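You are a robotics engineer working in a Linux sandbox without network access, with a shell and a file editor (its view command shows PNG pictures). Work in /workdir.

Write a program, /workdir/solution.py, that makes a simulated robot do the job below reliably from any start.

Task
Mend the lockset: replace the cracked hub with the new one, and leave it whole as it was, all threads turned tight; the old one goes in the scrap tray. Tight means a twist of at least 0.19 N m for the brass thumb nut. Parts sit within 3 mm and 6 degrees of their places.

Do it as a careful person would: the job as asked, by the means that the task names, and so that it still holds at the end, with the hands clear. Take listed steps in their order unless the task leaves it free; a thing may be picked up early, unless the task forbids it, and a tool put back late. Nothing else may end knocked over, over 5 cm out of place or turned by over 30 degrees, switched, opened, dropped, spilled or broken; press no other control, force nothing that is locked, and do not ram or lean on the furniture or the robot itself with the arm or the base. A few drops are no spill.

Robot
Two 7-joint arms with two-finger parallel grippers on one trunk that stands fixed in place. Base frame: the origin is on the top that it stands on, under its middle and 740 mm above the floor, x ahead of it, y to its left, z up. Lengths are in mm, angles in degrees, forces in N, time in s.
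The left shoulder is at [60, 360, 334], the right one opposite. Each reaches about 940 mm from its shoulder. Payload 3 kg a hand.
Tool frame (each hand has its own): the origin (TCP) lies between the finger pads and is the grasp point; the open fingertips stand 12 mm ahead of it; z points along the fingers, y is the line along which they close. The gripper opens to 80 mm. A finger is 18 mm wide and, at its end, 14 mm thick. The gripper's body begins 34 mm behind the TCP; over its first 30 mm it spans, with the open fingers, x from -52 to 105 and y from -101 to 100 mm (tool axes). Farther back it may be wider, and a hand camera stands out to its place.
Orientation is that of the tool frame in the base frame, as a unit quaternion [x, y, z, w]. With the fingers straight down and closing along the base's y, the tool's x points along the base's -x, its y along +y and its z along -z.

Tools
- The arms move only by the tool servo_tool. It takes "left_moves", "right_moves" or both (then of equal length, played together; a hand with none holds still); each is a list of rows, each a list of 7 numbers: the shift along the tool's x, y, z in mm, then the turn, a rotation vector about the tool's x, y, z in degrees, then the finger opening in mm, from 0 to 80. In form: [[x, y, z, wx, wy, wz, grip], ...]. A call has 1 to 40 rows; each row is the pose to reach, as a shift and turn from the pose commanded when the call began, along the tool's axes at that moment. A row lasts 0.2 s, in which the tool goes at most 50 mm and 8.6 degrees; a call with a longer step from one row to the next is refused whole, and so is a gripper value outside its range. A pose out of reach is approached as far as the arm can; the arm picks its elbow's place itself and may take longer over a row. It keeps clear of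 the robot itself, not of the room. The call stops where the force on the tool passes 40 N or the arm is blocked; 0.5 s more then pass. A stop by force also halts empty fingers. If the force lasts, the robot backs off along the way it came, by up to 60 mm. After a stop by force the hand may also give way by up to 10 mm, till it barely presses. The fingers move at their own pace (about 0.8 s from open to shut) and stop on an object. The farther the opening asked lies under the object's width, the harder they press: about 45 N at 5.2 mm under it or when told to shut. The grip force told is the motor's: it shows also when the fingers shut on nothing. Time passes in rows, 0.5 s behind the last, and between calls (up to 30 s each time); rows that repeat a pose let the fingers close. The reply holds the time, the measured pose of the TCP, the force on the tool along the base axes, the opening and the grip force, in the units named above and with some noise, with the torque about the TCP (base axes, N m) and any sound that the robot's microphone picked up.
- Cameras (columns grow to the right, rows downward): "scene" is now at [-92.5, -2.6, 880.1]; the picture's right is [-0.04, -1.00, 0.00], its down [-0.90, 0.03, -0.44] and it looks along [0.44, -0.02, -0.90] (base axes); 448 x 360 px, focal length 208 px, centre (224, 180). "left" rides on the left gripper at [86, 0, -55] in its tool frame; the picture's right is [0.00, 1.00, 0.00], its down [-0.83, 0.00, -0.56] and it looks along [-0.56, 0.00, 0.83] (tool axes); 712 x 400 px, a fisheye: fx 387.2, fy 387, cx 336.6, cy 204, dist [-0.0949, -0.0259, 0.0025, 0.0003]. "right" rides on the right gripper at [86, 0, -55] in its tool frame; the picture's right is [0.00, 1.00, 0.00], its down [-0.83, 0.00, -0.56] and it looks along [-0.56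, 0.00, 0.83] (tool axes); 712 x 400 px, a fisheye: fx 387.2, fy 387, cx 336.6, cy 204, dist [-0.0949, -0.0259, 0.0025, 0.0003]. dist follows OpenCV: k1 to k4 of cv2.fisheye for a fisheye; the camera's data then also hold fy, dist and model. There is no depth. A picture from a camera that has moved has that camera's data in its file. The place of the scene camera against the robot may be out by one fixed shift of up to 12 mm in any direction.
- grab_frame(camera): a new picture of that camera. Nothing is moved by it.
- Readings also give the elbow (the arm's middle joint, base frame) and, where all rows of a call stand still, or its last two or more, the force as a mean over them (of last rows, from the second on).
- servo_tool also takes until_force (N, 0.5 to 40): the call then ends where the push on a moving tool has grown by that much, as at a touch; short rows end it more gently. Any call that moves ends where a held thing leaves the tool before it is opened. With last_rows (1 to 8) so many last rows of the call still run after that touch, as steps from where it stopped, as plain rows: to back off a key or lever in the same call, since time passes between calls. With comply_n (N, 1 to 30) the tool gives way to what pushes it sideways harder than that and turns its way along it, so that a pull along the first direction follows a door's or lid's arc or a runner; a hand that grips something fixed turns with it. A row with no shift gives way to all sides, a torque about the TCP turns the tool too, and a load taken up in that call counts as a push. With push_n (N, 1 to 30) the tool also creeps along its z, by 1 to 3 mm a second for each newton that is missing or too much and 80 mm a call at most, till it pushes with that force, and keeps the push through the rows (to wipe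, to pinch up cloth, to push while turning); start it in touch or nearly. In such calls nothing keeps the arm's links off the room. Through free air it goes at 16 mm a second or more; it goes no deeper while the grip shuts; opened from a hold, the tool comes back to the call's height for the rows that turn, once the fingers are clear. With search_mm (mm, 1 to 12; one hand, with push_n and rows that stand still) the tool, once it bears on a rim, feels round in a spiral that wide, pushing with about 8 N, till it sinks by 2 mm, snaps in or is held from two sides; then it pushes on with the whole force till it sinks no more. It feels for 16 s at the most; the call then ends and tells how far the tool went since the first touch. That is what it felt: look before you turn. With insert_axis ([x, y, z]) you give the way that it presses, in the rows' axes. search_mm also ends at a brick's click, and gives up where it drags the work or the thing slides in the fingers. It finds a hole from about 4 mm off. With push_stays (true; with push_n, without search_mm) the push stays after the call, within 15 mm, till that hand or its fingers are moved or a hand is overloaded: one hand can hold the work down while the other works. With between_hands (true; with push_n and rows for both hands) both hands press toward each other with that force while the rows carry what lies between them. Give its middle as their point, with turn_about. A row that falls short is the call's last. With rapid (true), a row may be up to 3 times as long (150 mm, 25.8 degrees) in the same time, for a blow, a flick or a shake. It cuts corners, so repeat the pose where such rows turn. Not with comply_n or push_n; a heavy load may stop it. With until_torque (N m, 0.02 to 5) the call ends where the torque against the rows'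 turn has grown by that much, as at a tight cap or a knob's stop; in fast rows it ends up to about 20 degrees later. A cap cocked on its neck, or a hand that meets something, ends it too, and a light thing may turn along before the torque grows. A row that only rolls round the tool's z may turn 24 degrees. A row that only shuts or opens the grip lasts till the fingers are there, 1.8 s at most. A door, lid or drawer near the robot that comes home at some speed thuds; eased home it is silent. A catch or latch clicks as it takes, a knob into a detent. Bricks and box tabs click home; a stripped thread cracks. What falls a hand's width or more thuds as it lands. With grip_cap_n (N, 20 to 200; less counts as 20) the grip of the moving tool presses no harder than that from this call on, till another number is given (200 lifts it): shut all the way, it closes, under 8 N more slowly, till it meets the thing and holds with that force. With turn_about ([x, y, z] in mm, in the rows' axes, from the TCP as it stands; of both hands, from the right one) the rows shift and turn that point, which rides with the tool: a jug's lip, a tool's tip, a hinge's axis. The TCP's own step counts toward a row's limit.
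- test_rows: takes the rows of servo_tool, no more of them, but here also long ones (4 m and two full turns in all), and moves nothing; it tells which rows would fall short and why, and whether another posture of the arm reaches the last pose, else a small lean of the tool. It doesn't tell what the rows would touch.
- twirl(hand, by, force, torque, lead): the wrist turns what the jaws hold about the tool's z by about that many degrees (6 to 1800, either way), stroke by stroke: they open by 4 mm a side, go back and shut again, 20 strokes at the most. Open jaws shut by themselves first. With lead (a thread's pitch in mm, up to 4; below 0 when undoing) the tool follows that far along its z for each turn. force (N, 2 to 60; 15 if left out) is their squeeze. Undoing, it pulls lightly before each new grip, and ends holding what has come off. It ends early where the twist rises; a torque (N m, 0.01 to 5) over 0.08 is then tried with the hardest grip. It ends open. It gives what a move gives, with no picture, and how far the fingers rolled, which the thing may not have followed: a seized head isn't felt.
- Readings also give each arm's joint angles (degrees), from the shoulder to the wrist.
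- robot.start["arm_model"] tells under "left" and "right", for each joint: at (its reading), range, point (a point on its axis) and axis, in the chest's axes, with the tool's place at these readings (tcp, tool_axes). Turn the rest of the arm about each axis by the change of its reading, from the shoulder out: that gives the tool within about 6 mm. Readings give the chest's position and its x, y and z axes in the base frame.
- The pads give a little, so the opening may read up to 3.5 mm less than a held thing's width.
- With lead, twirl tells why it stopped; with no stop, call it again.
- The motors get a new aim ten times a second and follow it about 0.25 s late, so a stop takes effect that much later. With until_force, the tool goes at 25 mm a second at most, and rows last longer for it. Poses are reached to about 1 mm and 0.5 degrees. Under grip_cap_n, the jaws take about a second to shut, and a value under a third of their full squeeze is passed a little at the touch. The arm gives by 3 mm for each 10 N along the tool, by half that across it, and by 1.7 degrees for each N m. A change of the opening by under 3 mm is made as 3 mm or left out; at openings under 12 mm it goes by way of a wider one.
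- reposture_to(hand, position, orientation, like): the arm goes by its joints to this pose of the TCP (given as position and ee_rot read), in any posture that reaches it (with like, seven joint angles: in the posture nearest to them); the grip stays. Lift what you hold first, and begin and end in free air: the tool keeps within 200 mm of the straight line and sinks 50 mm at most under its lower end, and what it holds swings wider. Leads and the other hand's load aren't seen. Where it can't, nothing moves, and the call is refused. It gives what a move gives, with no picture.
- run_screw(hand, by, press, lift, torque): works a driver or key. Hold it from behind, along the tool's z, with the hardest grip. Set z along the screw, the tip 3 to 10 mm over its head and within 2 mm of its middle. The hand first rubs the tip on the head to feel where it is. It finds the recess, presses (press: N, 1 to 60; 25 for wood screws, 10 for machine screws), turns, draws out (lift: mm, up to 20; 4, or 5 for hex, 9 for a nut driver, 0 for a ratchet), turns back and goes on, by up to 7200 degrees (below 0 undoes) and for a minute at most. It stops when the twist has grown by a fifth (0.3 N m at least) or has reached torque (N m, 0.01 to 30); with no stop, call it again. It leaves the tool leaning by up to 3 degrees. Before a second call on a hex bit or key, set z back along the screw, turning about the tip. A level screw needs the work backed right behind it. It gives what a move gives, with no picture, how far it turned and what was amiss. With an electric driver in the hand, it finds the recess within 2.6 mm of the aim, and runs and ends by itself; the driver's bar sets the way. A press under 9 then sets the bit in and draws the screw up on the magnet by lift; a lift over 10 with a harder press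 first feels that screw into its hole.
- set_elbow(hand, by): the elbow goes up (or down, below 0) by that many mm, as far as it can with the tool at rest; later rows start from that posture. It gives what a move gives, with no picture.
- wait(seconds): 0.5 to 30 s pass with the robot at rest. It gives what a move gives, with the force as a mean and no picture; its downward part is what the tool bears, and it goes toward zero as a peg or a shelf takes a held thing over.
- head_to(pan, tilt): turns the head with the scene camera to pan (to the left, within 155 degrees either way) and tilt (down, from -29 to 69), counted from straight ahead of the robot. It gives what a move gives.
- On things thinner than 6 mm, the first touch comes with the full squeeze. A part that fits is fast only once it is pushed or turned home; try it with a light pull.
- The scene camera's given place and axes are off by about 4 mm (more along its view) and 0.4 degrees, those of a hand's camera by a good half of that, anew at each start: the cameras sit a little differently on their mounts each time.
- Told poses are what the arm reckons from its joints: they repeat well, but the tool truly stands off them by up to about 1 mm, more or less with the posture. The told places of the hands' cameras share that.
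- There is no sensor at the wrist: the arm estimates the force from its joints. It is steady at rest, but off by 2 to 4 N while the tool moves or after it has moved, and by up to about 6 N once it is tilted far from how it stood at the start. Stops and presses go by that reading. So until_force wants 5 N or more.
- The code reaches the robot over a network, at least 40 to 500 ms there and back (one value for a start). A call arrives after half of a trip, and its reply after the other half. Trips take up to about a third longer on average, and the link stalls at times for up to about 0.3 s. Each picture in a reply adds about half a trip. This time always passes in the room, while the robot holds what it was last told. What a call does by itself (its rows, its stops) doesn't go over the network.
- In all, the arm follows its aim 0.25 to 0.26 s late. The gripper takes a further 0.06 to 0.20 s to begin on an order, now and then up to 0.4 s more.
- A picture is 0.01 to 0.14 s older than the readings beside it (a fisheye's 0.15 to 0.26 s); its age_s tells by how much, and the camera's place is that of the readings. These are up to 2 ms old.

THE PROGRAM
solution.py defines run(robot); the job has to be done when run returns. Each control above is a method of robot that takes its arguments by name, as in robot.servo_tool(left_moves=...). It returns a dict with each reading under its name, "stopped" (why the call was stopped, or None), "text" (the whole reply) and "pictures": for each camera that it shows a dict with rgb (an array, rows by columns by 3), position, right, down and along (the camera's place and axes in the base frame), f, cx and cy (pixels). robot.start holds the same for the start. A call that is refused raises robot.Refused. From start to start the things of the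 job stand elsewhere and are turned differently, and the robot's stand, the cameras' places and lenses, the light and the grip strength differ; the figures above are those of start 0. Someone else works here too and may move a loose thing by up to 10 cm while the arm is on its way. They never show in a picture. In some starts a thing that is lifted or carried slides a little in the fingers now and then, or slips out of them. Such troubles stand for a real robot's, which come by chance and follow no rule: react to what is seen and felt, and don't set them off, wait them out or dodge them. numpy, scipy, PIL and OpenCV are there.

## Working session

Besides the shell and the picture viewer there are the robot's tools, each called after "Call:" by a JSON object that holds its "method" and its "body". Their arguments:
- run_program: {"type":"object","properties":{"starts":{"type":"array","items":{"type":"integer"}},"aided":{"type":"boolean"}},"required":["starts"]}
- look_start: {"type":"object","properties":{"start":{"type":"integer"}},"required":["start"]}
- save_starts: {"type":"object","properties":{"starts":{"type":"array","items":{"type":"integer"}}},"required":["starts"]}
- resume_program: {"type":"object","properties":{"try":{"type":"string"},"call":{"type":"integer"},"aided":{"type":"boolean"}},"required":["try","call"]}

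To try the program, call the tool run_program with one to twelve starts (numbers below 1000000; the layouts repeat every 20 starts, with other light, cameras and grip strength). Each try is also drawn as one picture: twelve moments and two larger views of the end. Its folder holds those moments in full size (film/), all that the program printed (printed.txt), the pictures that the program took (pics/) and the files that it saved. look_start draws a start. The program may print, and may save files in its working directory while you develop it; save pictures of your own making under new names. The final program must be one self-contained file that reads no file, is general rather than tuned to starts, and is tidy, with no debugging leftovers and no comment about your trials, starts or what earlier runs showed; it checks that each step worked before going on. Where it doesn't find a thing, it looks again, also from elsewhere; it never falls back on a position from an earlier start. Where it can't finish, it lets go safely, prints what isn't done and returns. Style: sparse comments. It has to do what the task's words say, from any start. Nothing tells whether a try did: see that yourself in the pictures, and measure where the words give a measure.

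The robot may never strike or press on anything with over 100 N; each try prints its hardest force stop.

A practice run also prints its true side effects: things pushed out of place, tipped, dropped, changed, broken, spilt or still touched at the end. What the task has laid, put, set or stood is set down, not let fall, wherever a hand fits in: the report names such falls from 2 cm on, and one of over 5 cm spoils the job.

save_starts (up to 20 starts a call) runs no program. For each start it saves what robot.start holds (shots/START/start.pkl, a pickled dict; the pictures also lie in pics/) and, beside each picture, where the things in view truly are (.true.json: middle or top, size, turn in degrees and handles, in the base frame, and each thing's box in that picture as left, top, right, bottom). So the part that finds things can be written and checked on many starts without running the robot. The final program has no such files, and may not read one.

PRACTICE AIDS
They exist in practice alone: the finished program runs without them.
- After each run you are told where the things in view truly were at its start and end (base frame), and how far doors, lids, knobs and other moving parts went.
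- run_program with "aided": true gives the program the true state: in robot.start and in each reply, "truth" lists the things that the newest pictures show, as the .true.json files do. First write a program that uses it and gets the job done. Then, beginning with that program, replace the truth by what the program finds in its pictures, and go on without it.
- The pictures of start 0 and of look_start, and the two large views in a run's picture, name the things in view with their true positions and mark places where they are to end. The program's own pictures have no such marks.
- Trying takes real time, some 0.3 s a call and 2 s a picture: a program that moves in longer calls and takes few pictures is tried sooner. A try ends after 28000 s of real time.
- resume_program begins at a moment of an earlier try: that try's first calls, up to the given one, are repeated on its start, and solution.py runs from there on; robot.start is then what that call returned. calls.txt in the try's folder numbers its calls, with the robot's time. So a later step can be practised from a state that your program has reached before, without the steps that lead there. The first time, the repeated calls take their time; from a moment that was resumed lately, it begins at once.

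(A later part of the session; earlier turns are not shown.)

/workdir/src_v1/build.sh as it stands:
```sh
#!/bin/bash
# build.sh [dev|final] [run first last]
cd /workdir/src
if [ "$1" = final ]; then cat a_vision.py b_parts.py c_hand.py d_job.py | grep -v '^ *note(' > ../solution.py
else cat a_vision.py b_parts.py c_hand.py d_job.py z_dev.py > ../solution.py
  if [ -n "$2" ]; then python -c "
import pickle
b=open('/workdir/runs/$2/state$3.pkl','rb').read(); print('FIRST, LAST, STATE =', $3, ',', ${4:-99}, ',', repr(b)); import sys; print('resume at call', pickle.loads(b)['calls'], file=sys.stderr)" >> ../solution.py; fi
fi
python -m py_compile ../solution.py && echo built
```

View /workdir/v/a.png

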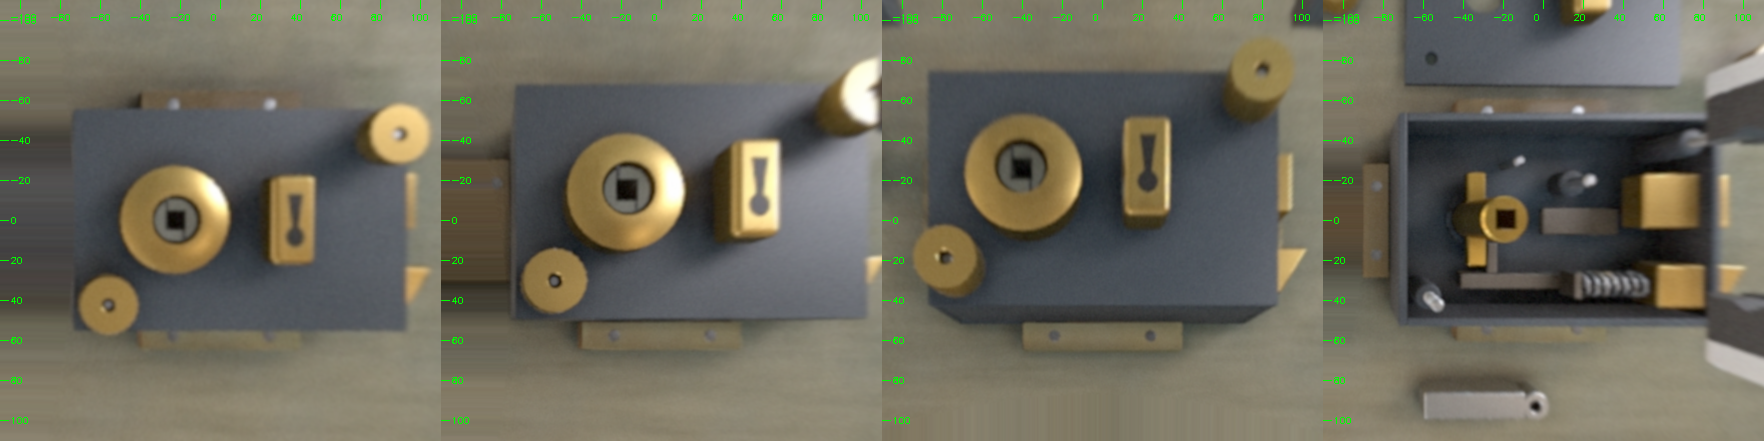

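```bash
cd /workdir/src; wc -l *.py; cat build.sh; cat a_vision.py
```

```text
  323 a_vision.py
  112 b_parts.py
  128 c_bench.py
  164 c_hand.py
  241 d_look.py
  315 e_job.py
    4 x_cfg.py
   24 x_drop.py
   61 z_dev.py
 1372 total
#!/bin/bash
# build.sh final | dev [run first last] ; DROPS=1 adds the drop harness
cd /workdir/src
ALL="a_vision.py b_parts.py c_bench.py c_hand.py d_look.py e_job.py"
if [ "$1" = final ]; then cat $ALL | grep -v '^ *note(' > ../solution.py
else cat $ALL z_dev.py $EXTRA > ../solution.py
  if [ -n "$2" ]; then python -c "
import pickle
b=open('/workdir/runs/$2/state$3.pkl','rb').read(); print('FIRST, LAST, STATE =', $3, ',', ${4:-99}, ',', repr(b)); import sys; print('resume at call', pickle.loads(b)['calls'], file=sys.stderr)" >> ../solution.py; fi
fi
python -m py_compile ../solution.py && echo built
"""Mend a rim lock: strip it, scrap the cracked hub, fit the new one and build the lock up again."""
from functools import partial

import cv2
import numpy as np
from scipy.optimize import least_squares
from scipy.spatial import ConvexHull
from scipy.spatial.transform import Rotation


class Failed(Exception):
    pass


class Lost(Failed):
    pass


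# A pose is x, y, z, the yaw, and the lean about x and y (mm, degrees).

def pose(x=0.0, y=0.0, z=0.0, yaw=0.0):
    return np.array([x, y, z, yaw, 0.0, 0.0])


def wrap(angle, period=360.0):
    return (angle + period / 2) % period - period / 2


def spin(x, y, z):
    return cv2.Rodrigues(np.radians([x, y, z]))[0]


def axes_of(p):
    return spin(p[4], p[5], 0.0) @ spin(0.0, 0.0, p[3])


def pose_of(point, axes):
    up = axes[:, 2]
    sine = np.hypot(up[0], up[1]) + 1e-12
    lean = np.array([-up[1], up[0]]) / sine * np.degrees(np.arctan2(sine, up[2]))
    flat = spin(*lean, 0.0).T @ axes
    return np.r_[point, np.degrees(np.arctan2(flat[1, 0], flat[0, 0])), lean]


def compose(a, b):
    return pose_of(a[:3] + axes_of(a) @ b[:3], axes_of(a) @ axes_of(b))


def inverse(p):
    return pose_of(-axes_of(p).T @ p[:3], axes_of(p).T)


def upright(p, z=None):
    return pose(p[0], p[1], p[2] if z is None else z, p[3])


def leaning(angle):
    return np.array([0, 0, 0, 0, 0, angle], float)


def tilt(p):
    return np.hypot(p[4], p[5])


def carried(points, p):
    return points @ axes_of(p).T + p[:3]


def apart(a, b):
    return np.hypot(a[0] - b[0], a[1] - b[1])


# An outline is rows of point, anticlockwise tangent and polarity (1 lighter inside, -1 darker, 0 either).

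def placed(shape, p):
    axes = axes_of(p)
    return np.c_[shape[:, :3] @ axes.T + p[:3], shape[:, 3:6] @ axes.T, shape[:, 6]]


def seen_from(outline, p, eye):
    return placed(outline((eye - p[:3]) @ axes_of(p)), p)


def line(a, b, n, sign=0):
    a, b = np.array(a, float), np.array(b, float)
    t = (np.arange(n)[:, None] + 1) / (n + 1)
    return np.c_[a + t * (b - a), np.tile((b - a) / np.linalg.norm(b - a), (n, 1)), np.full(n, sign)]


def path(corners, z, n, sign=0):
    return np.vstack([line((*a, z), (*b, z), n, sign) for a, b in zip(corners, corners[1:])])


def arc(x, y, z, r, n, sign=0, middle=0.0, half=180.0):
    a = np.radians(middle + half * ((2 * np.arange(n) + 1) / n - 1))
    return np.c_[x + r * np.cos(a), y + r * np.sin(a), np.full(n, z), -np.sin(a), np.cos(a), np.zeros(n), np.full(n, sign)]


def bearing(x, y, eye):
    return np.degrees(np.arctan2(eye[1] - y, eye[0] - x))


def flanks(x, y, r, z0, z1, eye, n):
    a = np.radians(bearing(x, y, eye))
    b = np.arccos(min(r / apart((x, y), eye), 1.0))
    left, right = [(x + r * np.cos(t), y + r * np.sin(t)) for t in (a + b, a - b)]
    return np.vstack([line((*left, z0), (*left, z1), n), line((*right, z1), (*right, z0), n)])


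def slab(x, y, z0, z1, eye, n, sign=0):
    """Silhouette of a box with half sides x and y: the lower edge of the sides in view, else the upper."""
    corners = [(-x, -y), (x, -y), (x, y), (-x, y), (-x, -y)]
    facing = [eye[1] < -y, eye[0] > x, eye[1] > y, eye[0] < -x]
    return np.vstack([path(corners[k:k + 2], z0 if facing[k] else z1, n, sign) for k in range(4)])


def contour(x, y, profile, eye, n, sign=0, middle=0.0, half=180.0):
    """Silhouette of a convex turned body given as (radius, z) pairs; angles count from its far side."""
    r, z = np.array(profile, float).T
    eye = eye - [x, y, 0]
    sight = np.array([0, 0, z.mean()]) - eye
    distance = np.linalg.norm(sight)
    sight /= distance
    side = np.cross([0, 0, 1], sight)
    side /= np.linalg.norm(side)
    a = np.radians(middle + half * ((2 * np.arange(n) + 1) / n - 1))[:, None]
    normal = np.cos(a) * np.cross(sight, side) + np.sin(a) * side
    for _ in range(4):
        flat = np.hypot(normal[:, 0], normal[:, 1])[:, None]
        k = np.argmax(flat * r + normal[:, 2:] * z, axis=1)
        points = np.c_[normal[:, :2] / flat * r[k, None], z[k]]
        normal = normal - sight * (normal * (points - eye)).sum(1)[:, None] / distance
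    tangent = np.cross(normal, points - eye)
    return np.c_[points + [x, y, 0], tangent / np.linalg.norm(tangent, axis=1, keepdims=True), np.full(n, sign)]


def turned(profile):
    return np.vstack([arc(0, 0, z, r, 24)[:, :3] for r, z in profile])


def block(xs, ys, zs):
    return np.array([(x, y, z) for x in xs for y in ys for z in zs], float)


def walls(x, y, thick, top):
    return [body for s in (1, -1) for body in (block((s * x, s * (x - thick)), (-y, y), (0, top)),
                                               block((-x, x), (s * y, s * (y - thick)), (0, top)))]


class Solid:
    """Something made of convex bodies, each given by its corners."""

    def __init__(self, *bodies):
        self.bodies, self.points = bodies, np.vstack(bodies)
        self.hulls = [ConvexHull(body) for body in bodies]
        self.middle = (self.points.min(0) + self.points.max(0)) / 2
        self.cloud = np.vstack([body + (body.mean(0) - body) * [k / 6, k / 6, 0] for body in bodies for k in range(6)])

    def outline(self, eye):
        """The silhouette and the sharp edges in view from any side."""
        edges = []
        for hull in self.hulls:
            normals, beside = hull.equations[:, :3], hull.neighbors
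            front = hull.equations @ np.r_[eye, 1] > 0
            sharp = ((normals[:, None] * normals[beside]).sum(2) < 0.6) & (beside > np.arange(len(beside))[:, None])
            for face, k in np.argwhere(front[:, None] & (~front[beside] | sharp)):
                a, b = hull.points[np.delete(hull.simplices[face], k)]
                edges.append(line(a, b, int(np.linalg.norm(b - a) / 2.5) + 1))
        shape = np.vstack(edges)
        for hull in self.hulls:
            outside = shape[:, :3] @ hull.equations[:, :3].T + hull.equations[:, 3] + 0.1
            rate = (eye - shape[:, :3]) @ hull.equations[:, :3].T + 1e-9
            crossing = -outside / rate
            shape = shape[np.where(rate < 0, crossing, 0).max(1) > np.where(rate > 0, crossing, 1).min(1)]
        return shape


class View:
    """A picture with its camera; the mount corrects the camera's told pose (mm, degrees, its own axes)."""

    def __init__(self, picture, mount=np.zeros(6)):
        self.picture = picture
        self.image = cv2.GaussianBlur(np.asarray(picture['rgb'], np.float32), (0, 0), 0.6)
        self.remount(mount)

    def remount(self, mount):
        told = np.array([self.picture[k] for k in ('right', 'down', 'along')], float)
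        self.eye = np.array(self.picture['position'], float) + mount[:3] @ told
        self.axes = spin(*mount[3:]) @ told

    def seen_in(self, frame):
        self.eye, self.axes = carried(self.eye, inverse(frame)), self.axes @ axes_of(frame)
        return self

    def pixels(self, points):
        c, q = self.picture, (points - self.eye) @ self.axes.T
        if 'dist' in c:
            r = np.hypot(q[..., 0], q[..., 1]) + 1e-9
            t = np.minimum(np.arctan2(r, q[..., 2]), 1.3)
            scale = t * np.polyval([*c['dist'][::-1], 1.0], t * t) / r
        else:
            scale = 1 / np.maximum(q[..., 2], 1.0)
        return q[..., :2] * scale[..., None] * [c['f'], c.get('fy', c['f'])] + [c['cx'], c['cy']]

    def sees(self, uv):
        c, (h, w) = self.picture, self.image.shape[:2]
        inside = (uv[..., 0] > 3) & (uv[..., 0] < w - 4) & (uv[..., 1] > 3) & (uv[..., 1] < h - 4)
        if 'dist' in c:
            inside &= np.hypot(uv[..., 0] - c['cx'], uv[..., 1] - c['cy']) < 0.84 * c['f']
        return inside

    def colours(self, uv):
        uv = uv.astype(np.float32)
        return cv2.remap(self.image, uv[..., 0], uv[..., 1], cv2.INTER_LINEAR, borderMode=cv2.BORDER_REPLICATE)

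    def plan(self, centre, z, half, cell):
        """The picture laid on the level z, in cells along x and y round the centre, and where it is in view."""
        steps = np.arange(-half, half + 1) * cell
        x, y = np.meshgrid(centre[0] + steps, centre[1] + steps, indexing='ij')
        uv = self.pixels(np.stack([x, y, np.full_like(x, z)], -1))
        return self.colours(uv), self.sees(uv)

    def edges(self, shape, reach):
        """The nearest strong edge across each outline point: its pixel, normal and strength."""
        uv = self.pixels(shape[:, :3])
        along = self.pixels(shape[:, :3] + 0.3 * shape[:, 3:6]) - uv
        along /= np.linalg.norm(along, axis=1, keepdims=True) + 1e-9
        normal = along[:, ::-1] * [-1, 1]
        steps = np.arange(-reach - 1.5, reach + 1.6, 0.5)
        across = uv[:, None] + steps[:, None] * normal[:, None]
        profile = sum(self.colours(across + k * along[:, None]) for k in (-1, 0, 1)) / 3
        change = (profile[:, 2:] - profile[:, :-2]) / np.sqrt(profile.mean(2)[:, 1:-1, None] + 25) * 10
        strength = np.linalg.norm(change, axis=2) / np.sqrt(3)
        strength *= np.where(shape[:, 6:7] * change.sum(2) > 0, 0.1, 1.0)
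        inner = strength[:, 1:-1]
        peak = (inner >= strength[:, :-2]) & (inner >= strength[:, 2:])
        best = np.argmax(peak * np.sqrt(inner) * np.exp(-0.5 * (steps[2:-2] / reach) ** 2), axis=1)
        rows = np.arange(len(uv))
        a, b, c = (strength[rows, best + k] for k in range(3))
        offset = steps[best + 2] + 0.5 * np.clip((a - c) / (2 * (a - 2 * b + c) - 1e-9), -1, 1)
        return uv + offset[:, None] * normal, normal, b * peak[rows, best] * self.sees(uv)


NEAR, FAR = (6, 4, 3, 2, 2), (10, 7, 4, 3, 2)


def solve(views, model, start, slack, reaches=NEAR):
    """Fit model(parameters, view) to the edges; slack is how far each parameter is trusted (0: fixed).
    Returns the parameters and the share of the outline that lies on an edge, all directions counting alike."""
    start, slack = np.array(start, float), np.array(slack, float)
    free, x = np.flatnonzero(slack), start.copy()
    prior = 1 / slack[free] ** 2
    for reach in reaches:
        found = [view.edges(model(x, view), reach) for view in views]
        weight = np.concatenate([np.clip((strength - 1.5) / 6, 0, 1) for _, _, strength in found])

        def misfit(p):
            return np.concatenate([((view.pixels(model(p, view)[:, :3]) - uv) * normal).sum(1)
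                                   for view, (uv, normal, _) in zip(views, found)])

        error = misfit(x)
        slope = np.stack([(misfit(x + 0.01 * np.eye(len(x))[k]) - error) / 0.01 for k in free], 1)
        step = np.zeros(len(free))
        for spread in reach * np.array([1, 0.6, 0.4, 0.3, 0.3]):
            w = weight / (1 + ((error + slope @ step) / spread) ** 2) ** 2
            step = -np.linalg.solve(slope.T @ (slope * w[:, None]) + np.diag(prior),
                                    slope.T @ (w * error) + prior * (x - start)[free])
        x[free] += step
    seen = np.concatenate([view.sees(uv) for view, (uv, _, _) in zip(views, found)])
    normals = np.vstack([normal for _, normal, _ in found])
    hit = (np.abs(misfit(x)) < 1.0) & (weight > 0.2)
    expected = (normals.T * np.where(seen, 1.0, 0.3)) @ normals + 1e-6 * np.eye(2)
    return x, np.trace(np.linalg.solve(expected, normals[hit].T @ normals[hit])) / 2


def refine(views, outline, start, slack, reaches=NEAR):
    shapes = {view: outline((view.eye - start[:3]) @ axes_of(start)) for view in views}
    return solve(views, lambda p, view: placed(shapes[view], p), start, slack, reaches)


def edge_field(view, centre, z, half, cell):
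    image, seen = view.plan(centre, z, half, cell)
    image = 20 * np.sqrt(cv2.GaussianBlur(image, (0, 0), 0.6) + 25)
    image += 1.5 * (image - image.mean(2, keepdims=True))
    gx, gy = (cv2.Sobel(image, cv2.CV_32F, *order) / 8 for order in ((0, 1), (1, 0)))
    xx, yy, xy = (gx * gx).mean(2), (gy * gy).mean(2), (gx * gy).mean(2)
    power = xx + yy + 16
    field = [(xx - yy) / power, 2 * xy / power, gx.mean(2) / np.sqrt(power), gy.mean(2) / np.sqrt(power)]
    return np.array([cv2.GaussianBlur(f * seen, (0, 0), 0.8) for f in field], np.float32)


def candidates(view, outline, guess, span, turns, cell, count):
    """The poses within span of the guess at which the outline best matches the picture's edges."""
    n = int(span / cell)
    half = n + int((np.hypot(*seen_from(outline, guess, view.eye)[:, :2].T - guess[:2, None]).max() + 10) / cell)
    fields, scores = {}, np.zeros((len(turns), 2 * n + 1, 2 * n + 1), np.float32)
    for score, turn in zip(scores, turns):
        shape = seen_from(outline, guess + pose(yaw=turn), view.eye)[::2]
        level = 6.0 * np.round(shape[:, 2] / 6)
        a, b = ((view.eye + (p - view.eye) * ((level - view.eye[2]) / (p[:, 2] - view.eye[2]))[:, None])[:, :2]
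                for p in (shape[:, :3], shape[:, :3] + 0.3 * shape[:, 3:6]))
        normals = ((b - a) / (np.linalg.norm(b - a, axis=1, keepdims=True) + 1e-9))[:, ::-1] * [1, -1]
        cells = np.clip(np.round((a - guess[:2]) / cell).astype(int) + half - n, 0, 2 * (half - n))
        for z, (i, j), (nx, ny), sign in zip(level, cells, normals.tolist(), shape[:, 6].tolist()):
            if z not in fields:
                fields[z] = edge_field(view, guess, z, half, cell)
            f = fields[z][:, i:i + 2 * n + 1, j:j + 2 * n + 1]
            score += -sign * nx * f[2] - sign * ny * f[3] if sign else (nx * nx - ny * ny) * f[0] + 2 * nx * ny * f[1]
        score /= len(shape)
    best = scores.max(0)
    peaks = np.argwhere(best >= cv2.dilate(best, np.ones((5, 5))))
    peaks = sorted(peaks, key=lambda p: -best[p[0], p[1]])[:count]
    return [guess + pose((i - n) * cell, (j - n) * cell, 0, turns[scores[:, i, j].argmax()]) for i, j in peaks]


def matches(view, outline, guess, span, turns=(0,), slack=(3, 3, 0, 0, 0, 0)):
    """Fitted poses near the guess with their shares, the best first."""
    size = np.ptp(seen_from(outline, guess, view.eye)[:, :2], axis=0).max()
    cell, count = (np.clip(size / 25, 1.2, 2), 8) if span > 20 else (1.0, 2)
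    fits = [refine([view], outline, p, slack) for p in candidates(view, outline, guess, span, turns, cell, count)]
    return sorted(fits, key=lambda fit: -fit[1])
```

```bash
cd /workdir/src; cat b_parts.py c_bench.py
```

```text
# The parts, each in its own frame with z = 0 at its foot; the lock's frame has z = 0 on the table.

BOARD_TOP = 12.0
PITCH, THREAD = 0.8, 5.0
STUDS = (36.0, -61.0), (-36.0, 61.0)
PIVOT = -19.5, 15.5
SPINDLE = 0.0, -32.0
KNOB_HEAD = [(14.2 + 13.3 * np.cos(t), 66.9 + 14.3 * np.sin(t)) for t in np.radians(np.linspace(-90, 90, 19))]

KNOB = Solid(turned(KNOB_HEAD), turned([(13.8, 32), (13.8, 42)]), turned([(9, 42), (9, 53)]), block((-4, 4), (-4, 4), (0, 32)))
ROSE = Solid(turned([(23, 0), (23, 9.6), (12, 12.9)]))
NUT = Solid(turned([(12.1, 4), (12.1, 14)]), turned([(7.5, 0), (7.5, 4)]))
COVER = Solid(block((-50, 50), (-75, 75), (0, 3)), block((-16, 16), (8, 26), (3, 17.5)))
LEVER = Solid(block((-6.7, 6.7), (-58, -6), (0.5, 12)), turned([(7, 0), (7, 12.5)]))
STAND = Solid(turned([(23.8, 0), (23.8, 36)]))
TRAY = Solid(block((-55, 55), (-45, 45), (-4, 0)), *walls(55, 45, 6, 18))
CASE = Solid(block((-170, 170), (-400, 400), (0, BOARD_TOP)), block((-50, 50), (-75, 75), (0, 16)), *walls(50, 75, 3, 40),
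             *walls(62, 87, 12, 20), block((-40, 42), (55, 92), (0, 36)),
             *(turned([(5, 0), (3, 55)]) + [x, y, 0] for x, y in STUDS))
HUB = Solid(turned([(9.4, 0), (9.4, 38)]), block((-24, 24), (-4.5, 4.5), (3, 9.3)))


def knob_outline(eye):
    return contour(0, 0, KNOB_HEAD, eye, 70, 1)


def held_knob_outline(eye):
    sides = [line((x, y, a), (x, y, b), 16) for x, y, a, b in ((-4, 4, 18, 0), (-4, -4, 0, 18))]
    return np.vstack([contour(0, 0, KNOB_HEAD, eye, 24, 1, 180, 65), arc(0, 0, 32, 13.8, 20, 0, 180, 70),
                      *sides, path([(-4, 4), (-4, -4)], 0, 12)])


def stand_outline(eye):
    return np.vstack([arc(0, 0, 36, 23.8, 60), arc(0, 0, 36, 9.4, 24), flanks(0, 0, 23.8, 2, 35, eye, 10),
                      arc(0, 0, 0, 23.8, 20, 0, bearing(0, 0, eye), 60)])


def rose_outline(eye):
    return np.vstack([arc(0, 0, 12.9, 10.5, 36), contour(0, 0, [(23, 0), (23, 9.6), (12, 12.9)], eye, 70)])


def nut_top(eye):
    return np.vstack([arc(0, 0, 14, 12.1, 48), arc(0, 0, 14, 2.7, 16, -1)])


def nut_outline(eye):
    return np.vstack([nut_top(eye), arc(0, 0, 4, 12.1, 20, 0, bearing(0, 0, eye), 70)])


def keyhole(z):
    return np.vstack([arc(7, 17, z, 4, 16, -1, 0, 140), path([(3, 18.4), (-10.9, 20.1)], z, 10, -1),
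                      path([(-10.9, 20.1), (-10.9, 13.9)], z, 4, -1), path([(-10.9, 13.9), (3, 15.6)], z, 10, -1)])


def cover_outline(eye):
    holes = [arc(x, y, z, r, n, 0, bearing(x, y, eye) + side, 45) for z, side in ((3, 0), (0, 180))
             for (x, y), r, n in ((STUDS[0], 3.4, 4), (STUDS[1], 3.4, 4), (SPINDLE, 10.7, 10))]
    return np.vstack([slab(50, 75, 0, 3, eye, 26, -1), keyhole(17.5), *holes])


def lever_outline(eye):
    return np.vstack([path([(-6.7, -7), (-6.7, -58)], 11.5, 20), path([(-6.7, -58), (6.7, -58)], 11.5, 10),
                      path([(6.7, -58), (6.7, -7)], 11.5, 20), arc(0, 0, 12.8, 7, 20, 0, 90, 115),
                      arc(0, 0, 12.8, 3.2, 16, -1)])


def hub_top(eye):
    return np.vstack([contour(0, 0, [(9.4, 28), (9.4, 37), (8.4, 38)], eye, 24, 0, 0, 85),
                      slab(4.25, 4.25, 38, 38, eye, 8, -1)])


def hub_outline(eye):
    arm = path([(11, -4.5), (24, -4.5), (24, 4.5), (11, 4.5)], 9.3, 7)
    return np.vstack([hub_top(eye), flanks(0, 0, 9.4, 14, 35, eye, 8), arm, placed(arm, pose(yaw=180))])


def stud_outline(eye):
    return np.vstack([contour(0, 0, [(2.5, 0), (2.5, 11), (1.5, 12)], eye, 12, 0, 0, 80), flanks(0, 0, 2.5, 1, 11, eye, 8)])


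def covered_lock_outline(eye):
    return np.vstack([slab(50, 75, 43, 43, eye, 36), keyhole(57.5)])


def closed_lock_outline(eye):
    return np.vstack([covered_lock_outline(eye), *(seen_from(nut_top, pose(x, y, 43), eye) for x, y in STUDS)])


def whole_lock_outline(eye):
    return np.vstack([slab(50, 75, 12, 43, eye, 20, -1), closed_lock_outline(eye)[::2],
                      seen_from(knob_outline, pose(*SPINDLE, 23.5), eye)[::2]])


def open_lock_outline(eye):
    studs = [seen_from(stud_outline, pose(x, y, 43), eye) for x, y in STUDS]
    return np.vstack([slab(50, 75, 40, 40, eye, 36), *studs])


def tray_in(view, guess, span):
    """The pose of the red tray, if all of it is in view."""
    cell = 3.0
    half = int(span / cell)
    image, seen = view.plan(guess, 28, half, cell)
    r, g, b = image.transpose(2, 0, 1) + 5
    red = cv2.morphologyEx(((r > 1.8 * g) & (g < 1.45 * b) & seen).astype(np.uint8), cv2.MORPH_CLOSE, np.ones((5, 5)))
    for blob in sorted(cv2.findContours(red, cv2.RETR_EXTERNAL, cv2.CHAIN_APPROX_NONE)[0], key=cv2.contourArea)[::-1]:
        (j, i), sides, angle = cv2.minAreaRect(blob)
        if 75 < min(sides) * cell < 120 and 95 < max(sides) * cell < 140:
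            return pose(guess[0] + (i - half) * cell, guess[1] + (j - half) * cell, 16, 90 * (sides[0] > sides[1]) - angle)
    return None


class Thing:
    """Something to be found. period is its outline's symmetry in degrees (0: round), over the hand's pose for a look."""

    def __init__(self, name, outline=None, period=0, over=pose(), solid=None, at=None):
        self.name, self.outline, self.period, self.over, self.solid, self.pose = name, outline, period, over, solid, at
        self.symmetry = period or 1

    def fits(self, view, guess, span, swing):
        turns = np.arange(-swing, swing + 1, 5) if self.period else (0,)
        return matches(view, self.outline, guess, span, turns, (3, 3, 0, 3 if self.period else 0, 0, 0))


class Part(Thing):
    """A part of the lock. It has a seat into which it goes by depth, a width between the fingers and a gap for them,
    the room it needs on the board, and leans at which it may come to rest. Its place is one of
    lock, hand, board, stand, tray and astray."""

    def __init__(self, name, outline, period, grip, solid, seat, depth, width, gap, room, leans):
        super().__init__(name, outline, period, grip, solid, seat)
        self.seat, self.depth, self.width, self.gap, self.room, self.leans = seat, depth, width, gap, room, leans
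        self.grips = [(grip + pose(yaw=yaw), width, gap) for yaw in range(0, 360, 180 if period == 360 else 30)]
        self.place, self.spot = 'lock', None

    def middle(self, p):
        return carried(self.solid.middle, p)

    def foot(self, p):
        """The point under its middle at the height of its lowest point."""
        return np.r_[self.middle(p)[:2], carried(self.solid.points, p)[:, 2].min()]

    def lies(self):
        """The ways in which it may lie: its pose on its foot, its outline then, and the turns that look different."""
        for lean in ((0, 0), *self.leans):
            rest = np.r_[0, 0, 0, 0, lean]
            rest = rest - pose(*self.foot(rest))
            outline = self.outline if tilt(rest) < 30 else self.solid.outline
            alike = not self.period and not 0 < tilt(rest) < 170
            yield rest, partial(seen_from, outline, rest), np.arange(0, 1 if alike else 360, 6)


class Relief:
    """The heights of everything round the lock, in cells of 2 mm."""

    def __init__(self, lock, things):
        self.origin = inverse(compose(lock, pose(-400, -600)))
        x, y = np.mgrid[-400:400:2, -600:600:2]
        leaflet = np.clip((x - 182) * 1.4, 0, 270) * (np.abs(y) < 270)
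        self.heights = np.where(y < -440, 90, leaflet).astype(np.float32)
        bodies = [carried(body, compose(self.origin, thing.pose)) for thing in things for body in thing.solid.bodies]
        for body in sorted(bodies, key=lambda b: b[:, 2].max()):
            cv2.fillConvexPoly(self.heights, cv2.convexHull(np.round(body[:, 1::-1] / 2).astype(np.int32)), body[:, 2].max())
        self.heights = cv2.dilate(self.heights, np.ones((3, 3)))

    def clearance(self, points):
        cells = np.round(carried(points, self.origin)[..., :2] / 2).astype(int)
        i, j = np.clip(cells, 0, np.array(self.heights.shape) - 1).T
        return np.min(points[..., 2] - self.heights[i, j])


class Bench:
    """What is on the work board, and where it was last seen."""

    def __init__(self):
        side, flipped = (90, 0), (179, 0)
        self.lock = Thing('lock', whole_lock_outline, 360, pose(0, -15, 125, 90), CASE, pose())
        self.stand = Thing('stand', stand_outline, solid=STAND)
        self.tray = Thing('tray', solid=TRAY)
        self.knob = Part('knob', knob_outline, 0, pose(z=68.5), KNOB, seat=pose(*SPINDLE, 23.5), depth=30.5,
                         width=53, gap=76, room=(60, 60), leans=[(67, 0)])
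        self.knob.symmetry = 90
        self.rose = Part('rose', rose_outline, 0, pose(z=14, yaw=90), ROSE, seat=pose(*SPINDLE, 43), depth=11,
                         width=45.2, gap=58, room=(48, 30), leans=[side, flipped])
        self.nuts = [Part('nut', nut_outline, 0, pose(z=14.5, yaw=90), NUT, seat=pose(*stud, 43), depth=7,
                          width=23.9, gap=33, room=(36, 24), leans=[side, flipped]) for stud in STUDS]
        self.cover = Part('cover', cover_outline, 360, pose(0, 17, 17, 180), COVER, seat=pose(z=40), depth=15,
                          width=17.8, gap=32, room=(58, 83), leans=[(0, 14), (0, -14), (10, 0), (-10, 0)])
        self.lever = Part('lever', lever_outline, 360, pose(0, -13, 15, 90), LEVER, seat=pose(*PIVOT, 26), depth=12.5,
                          width=13.3, gap=22, room=(30, 44), leans=[(0, 90)])
        self.lever.grips += [(pose(0, -25.5, 12, yaw), 65, 78) for yaw in (0, 180)]
        self.old_hub, self.new_hub = (Part(name, hub_outline, 180, pose(z=36, yaw=90), HUB, seat=pose(*SPINDLE, 16), depth=9,
                                           width=18.5, gap=32, room=(45, 45), leans=[side, flipped])
                                      for name in ('cracked hub', 'new hub'))
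        self.new_hub.pose, self.new_hub.place = None, 'board'
        self.parts = [self.cover, self.lever, self.rose, *self.nuts, self.old_hub, self.new_hub, self.knob]

    def seat(self, part):
        return compose(self.lock.pose, part.seat)

    def beside_lock(self, x, y):
        return compose(self.lock.pose, pose(x, y, BOARD_TOP))

    def known(self, without=None):
        things = [self.lock, self.stand, self.tray] + [part for part in self.parts if part.place != 'hand']
        return [thing for thing in things if thing.pose is not None and thing is not without]

    def relief(self, without=None):
        return Relief(self.lock.pose, self.known(without))

    def shift(self, lock):
        """Take a new pose of the lock, and with it of everything else on the board."""
        change = compose(lock, inverse(self.lock.pose))
        for thing in self.known():
            thing.pose = compose(change, thing.pose)

    def in_tray(self, part):
        x, y, z = carried(part.middle(part.pose), inverse(self.tray.pose))
        return abs(x) < 46 and abs(y) < 36 and z < 23

    def free_spots(self, part, hands, blocked=()):
        """Places on the board that the hands reach, with room for the part and the fingers; the nearest first."""
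        taken = [(thing.pose[:3], room) for thing, room in ((self.lock, (66, 92)), (self.tray, (72, 72)), (self.stand, (60, 60)))
                 if thing.pose is not None]
        for other in self.parts:
            if other is not part and other.place in ('board', 'astray') and other.pose is not None:
                taken.append((other.middle(other.pose), other.room))
            elif other is not part and other.spot is not None:
                taken.append((other.spot, other.room))
        taken += [(point, part.room) for point in blocked]
        taken = [(carried(point, inverse(self.lock.pose)), np.add(room, part.room)) for point, room in taken]
        spots = []
        for x, y in sorted(((x, y) for x in range(-136, 121, 4) for y in range(-320, 321, 8)), key=lambda p: np.hypot(*p)):
            if all(abs(x - p[0]) >= room[0] or abs(y - p[1]) >= room[1] for p, room in taken):
                spot = self.beside_lock(x, y)[:3]
                if all(hand.reaches(spot, 25) for hand in hands) and all(apart(spot, other) > 70 for other in spots):
                    spots.append(spot)
        return spots[:6]
```

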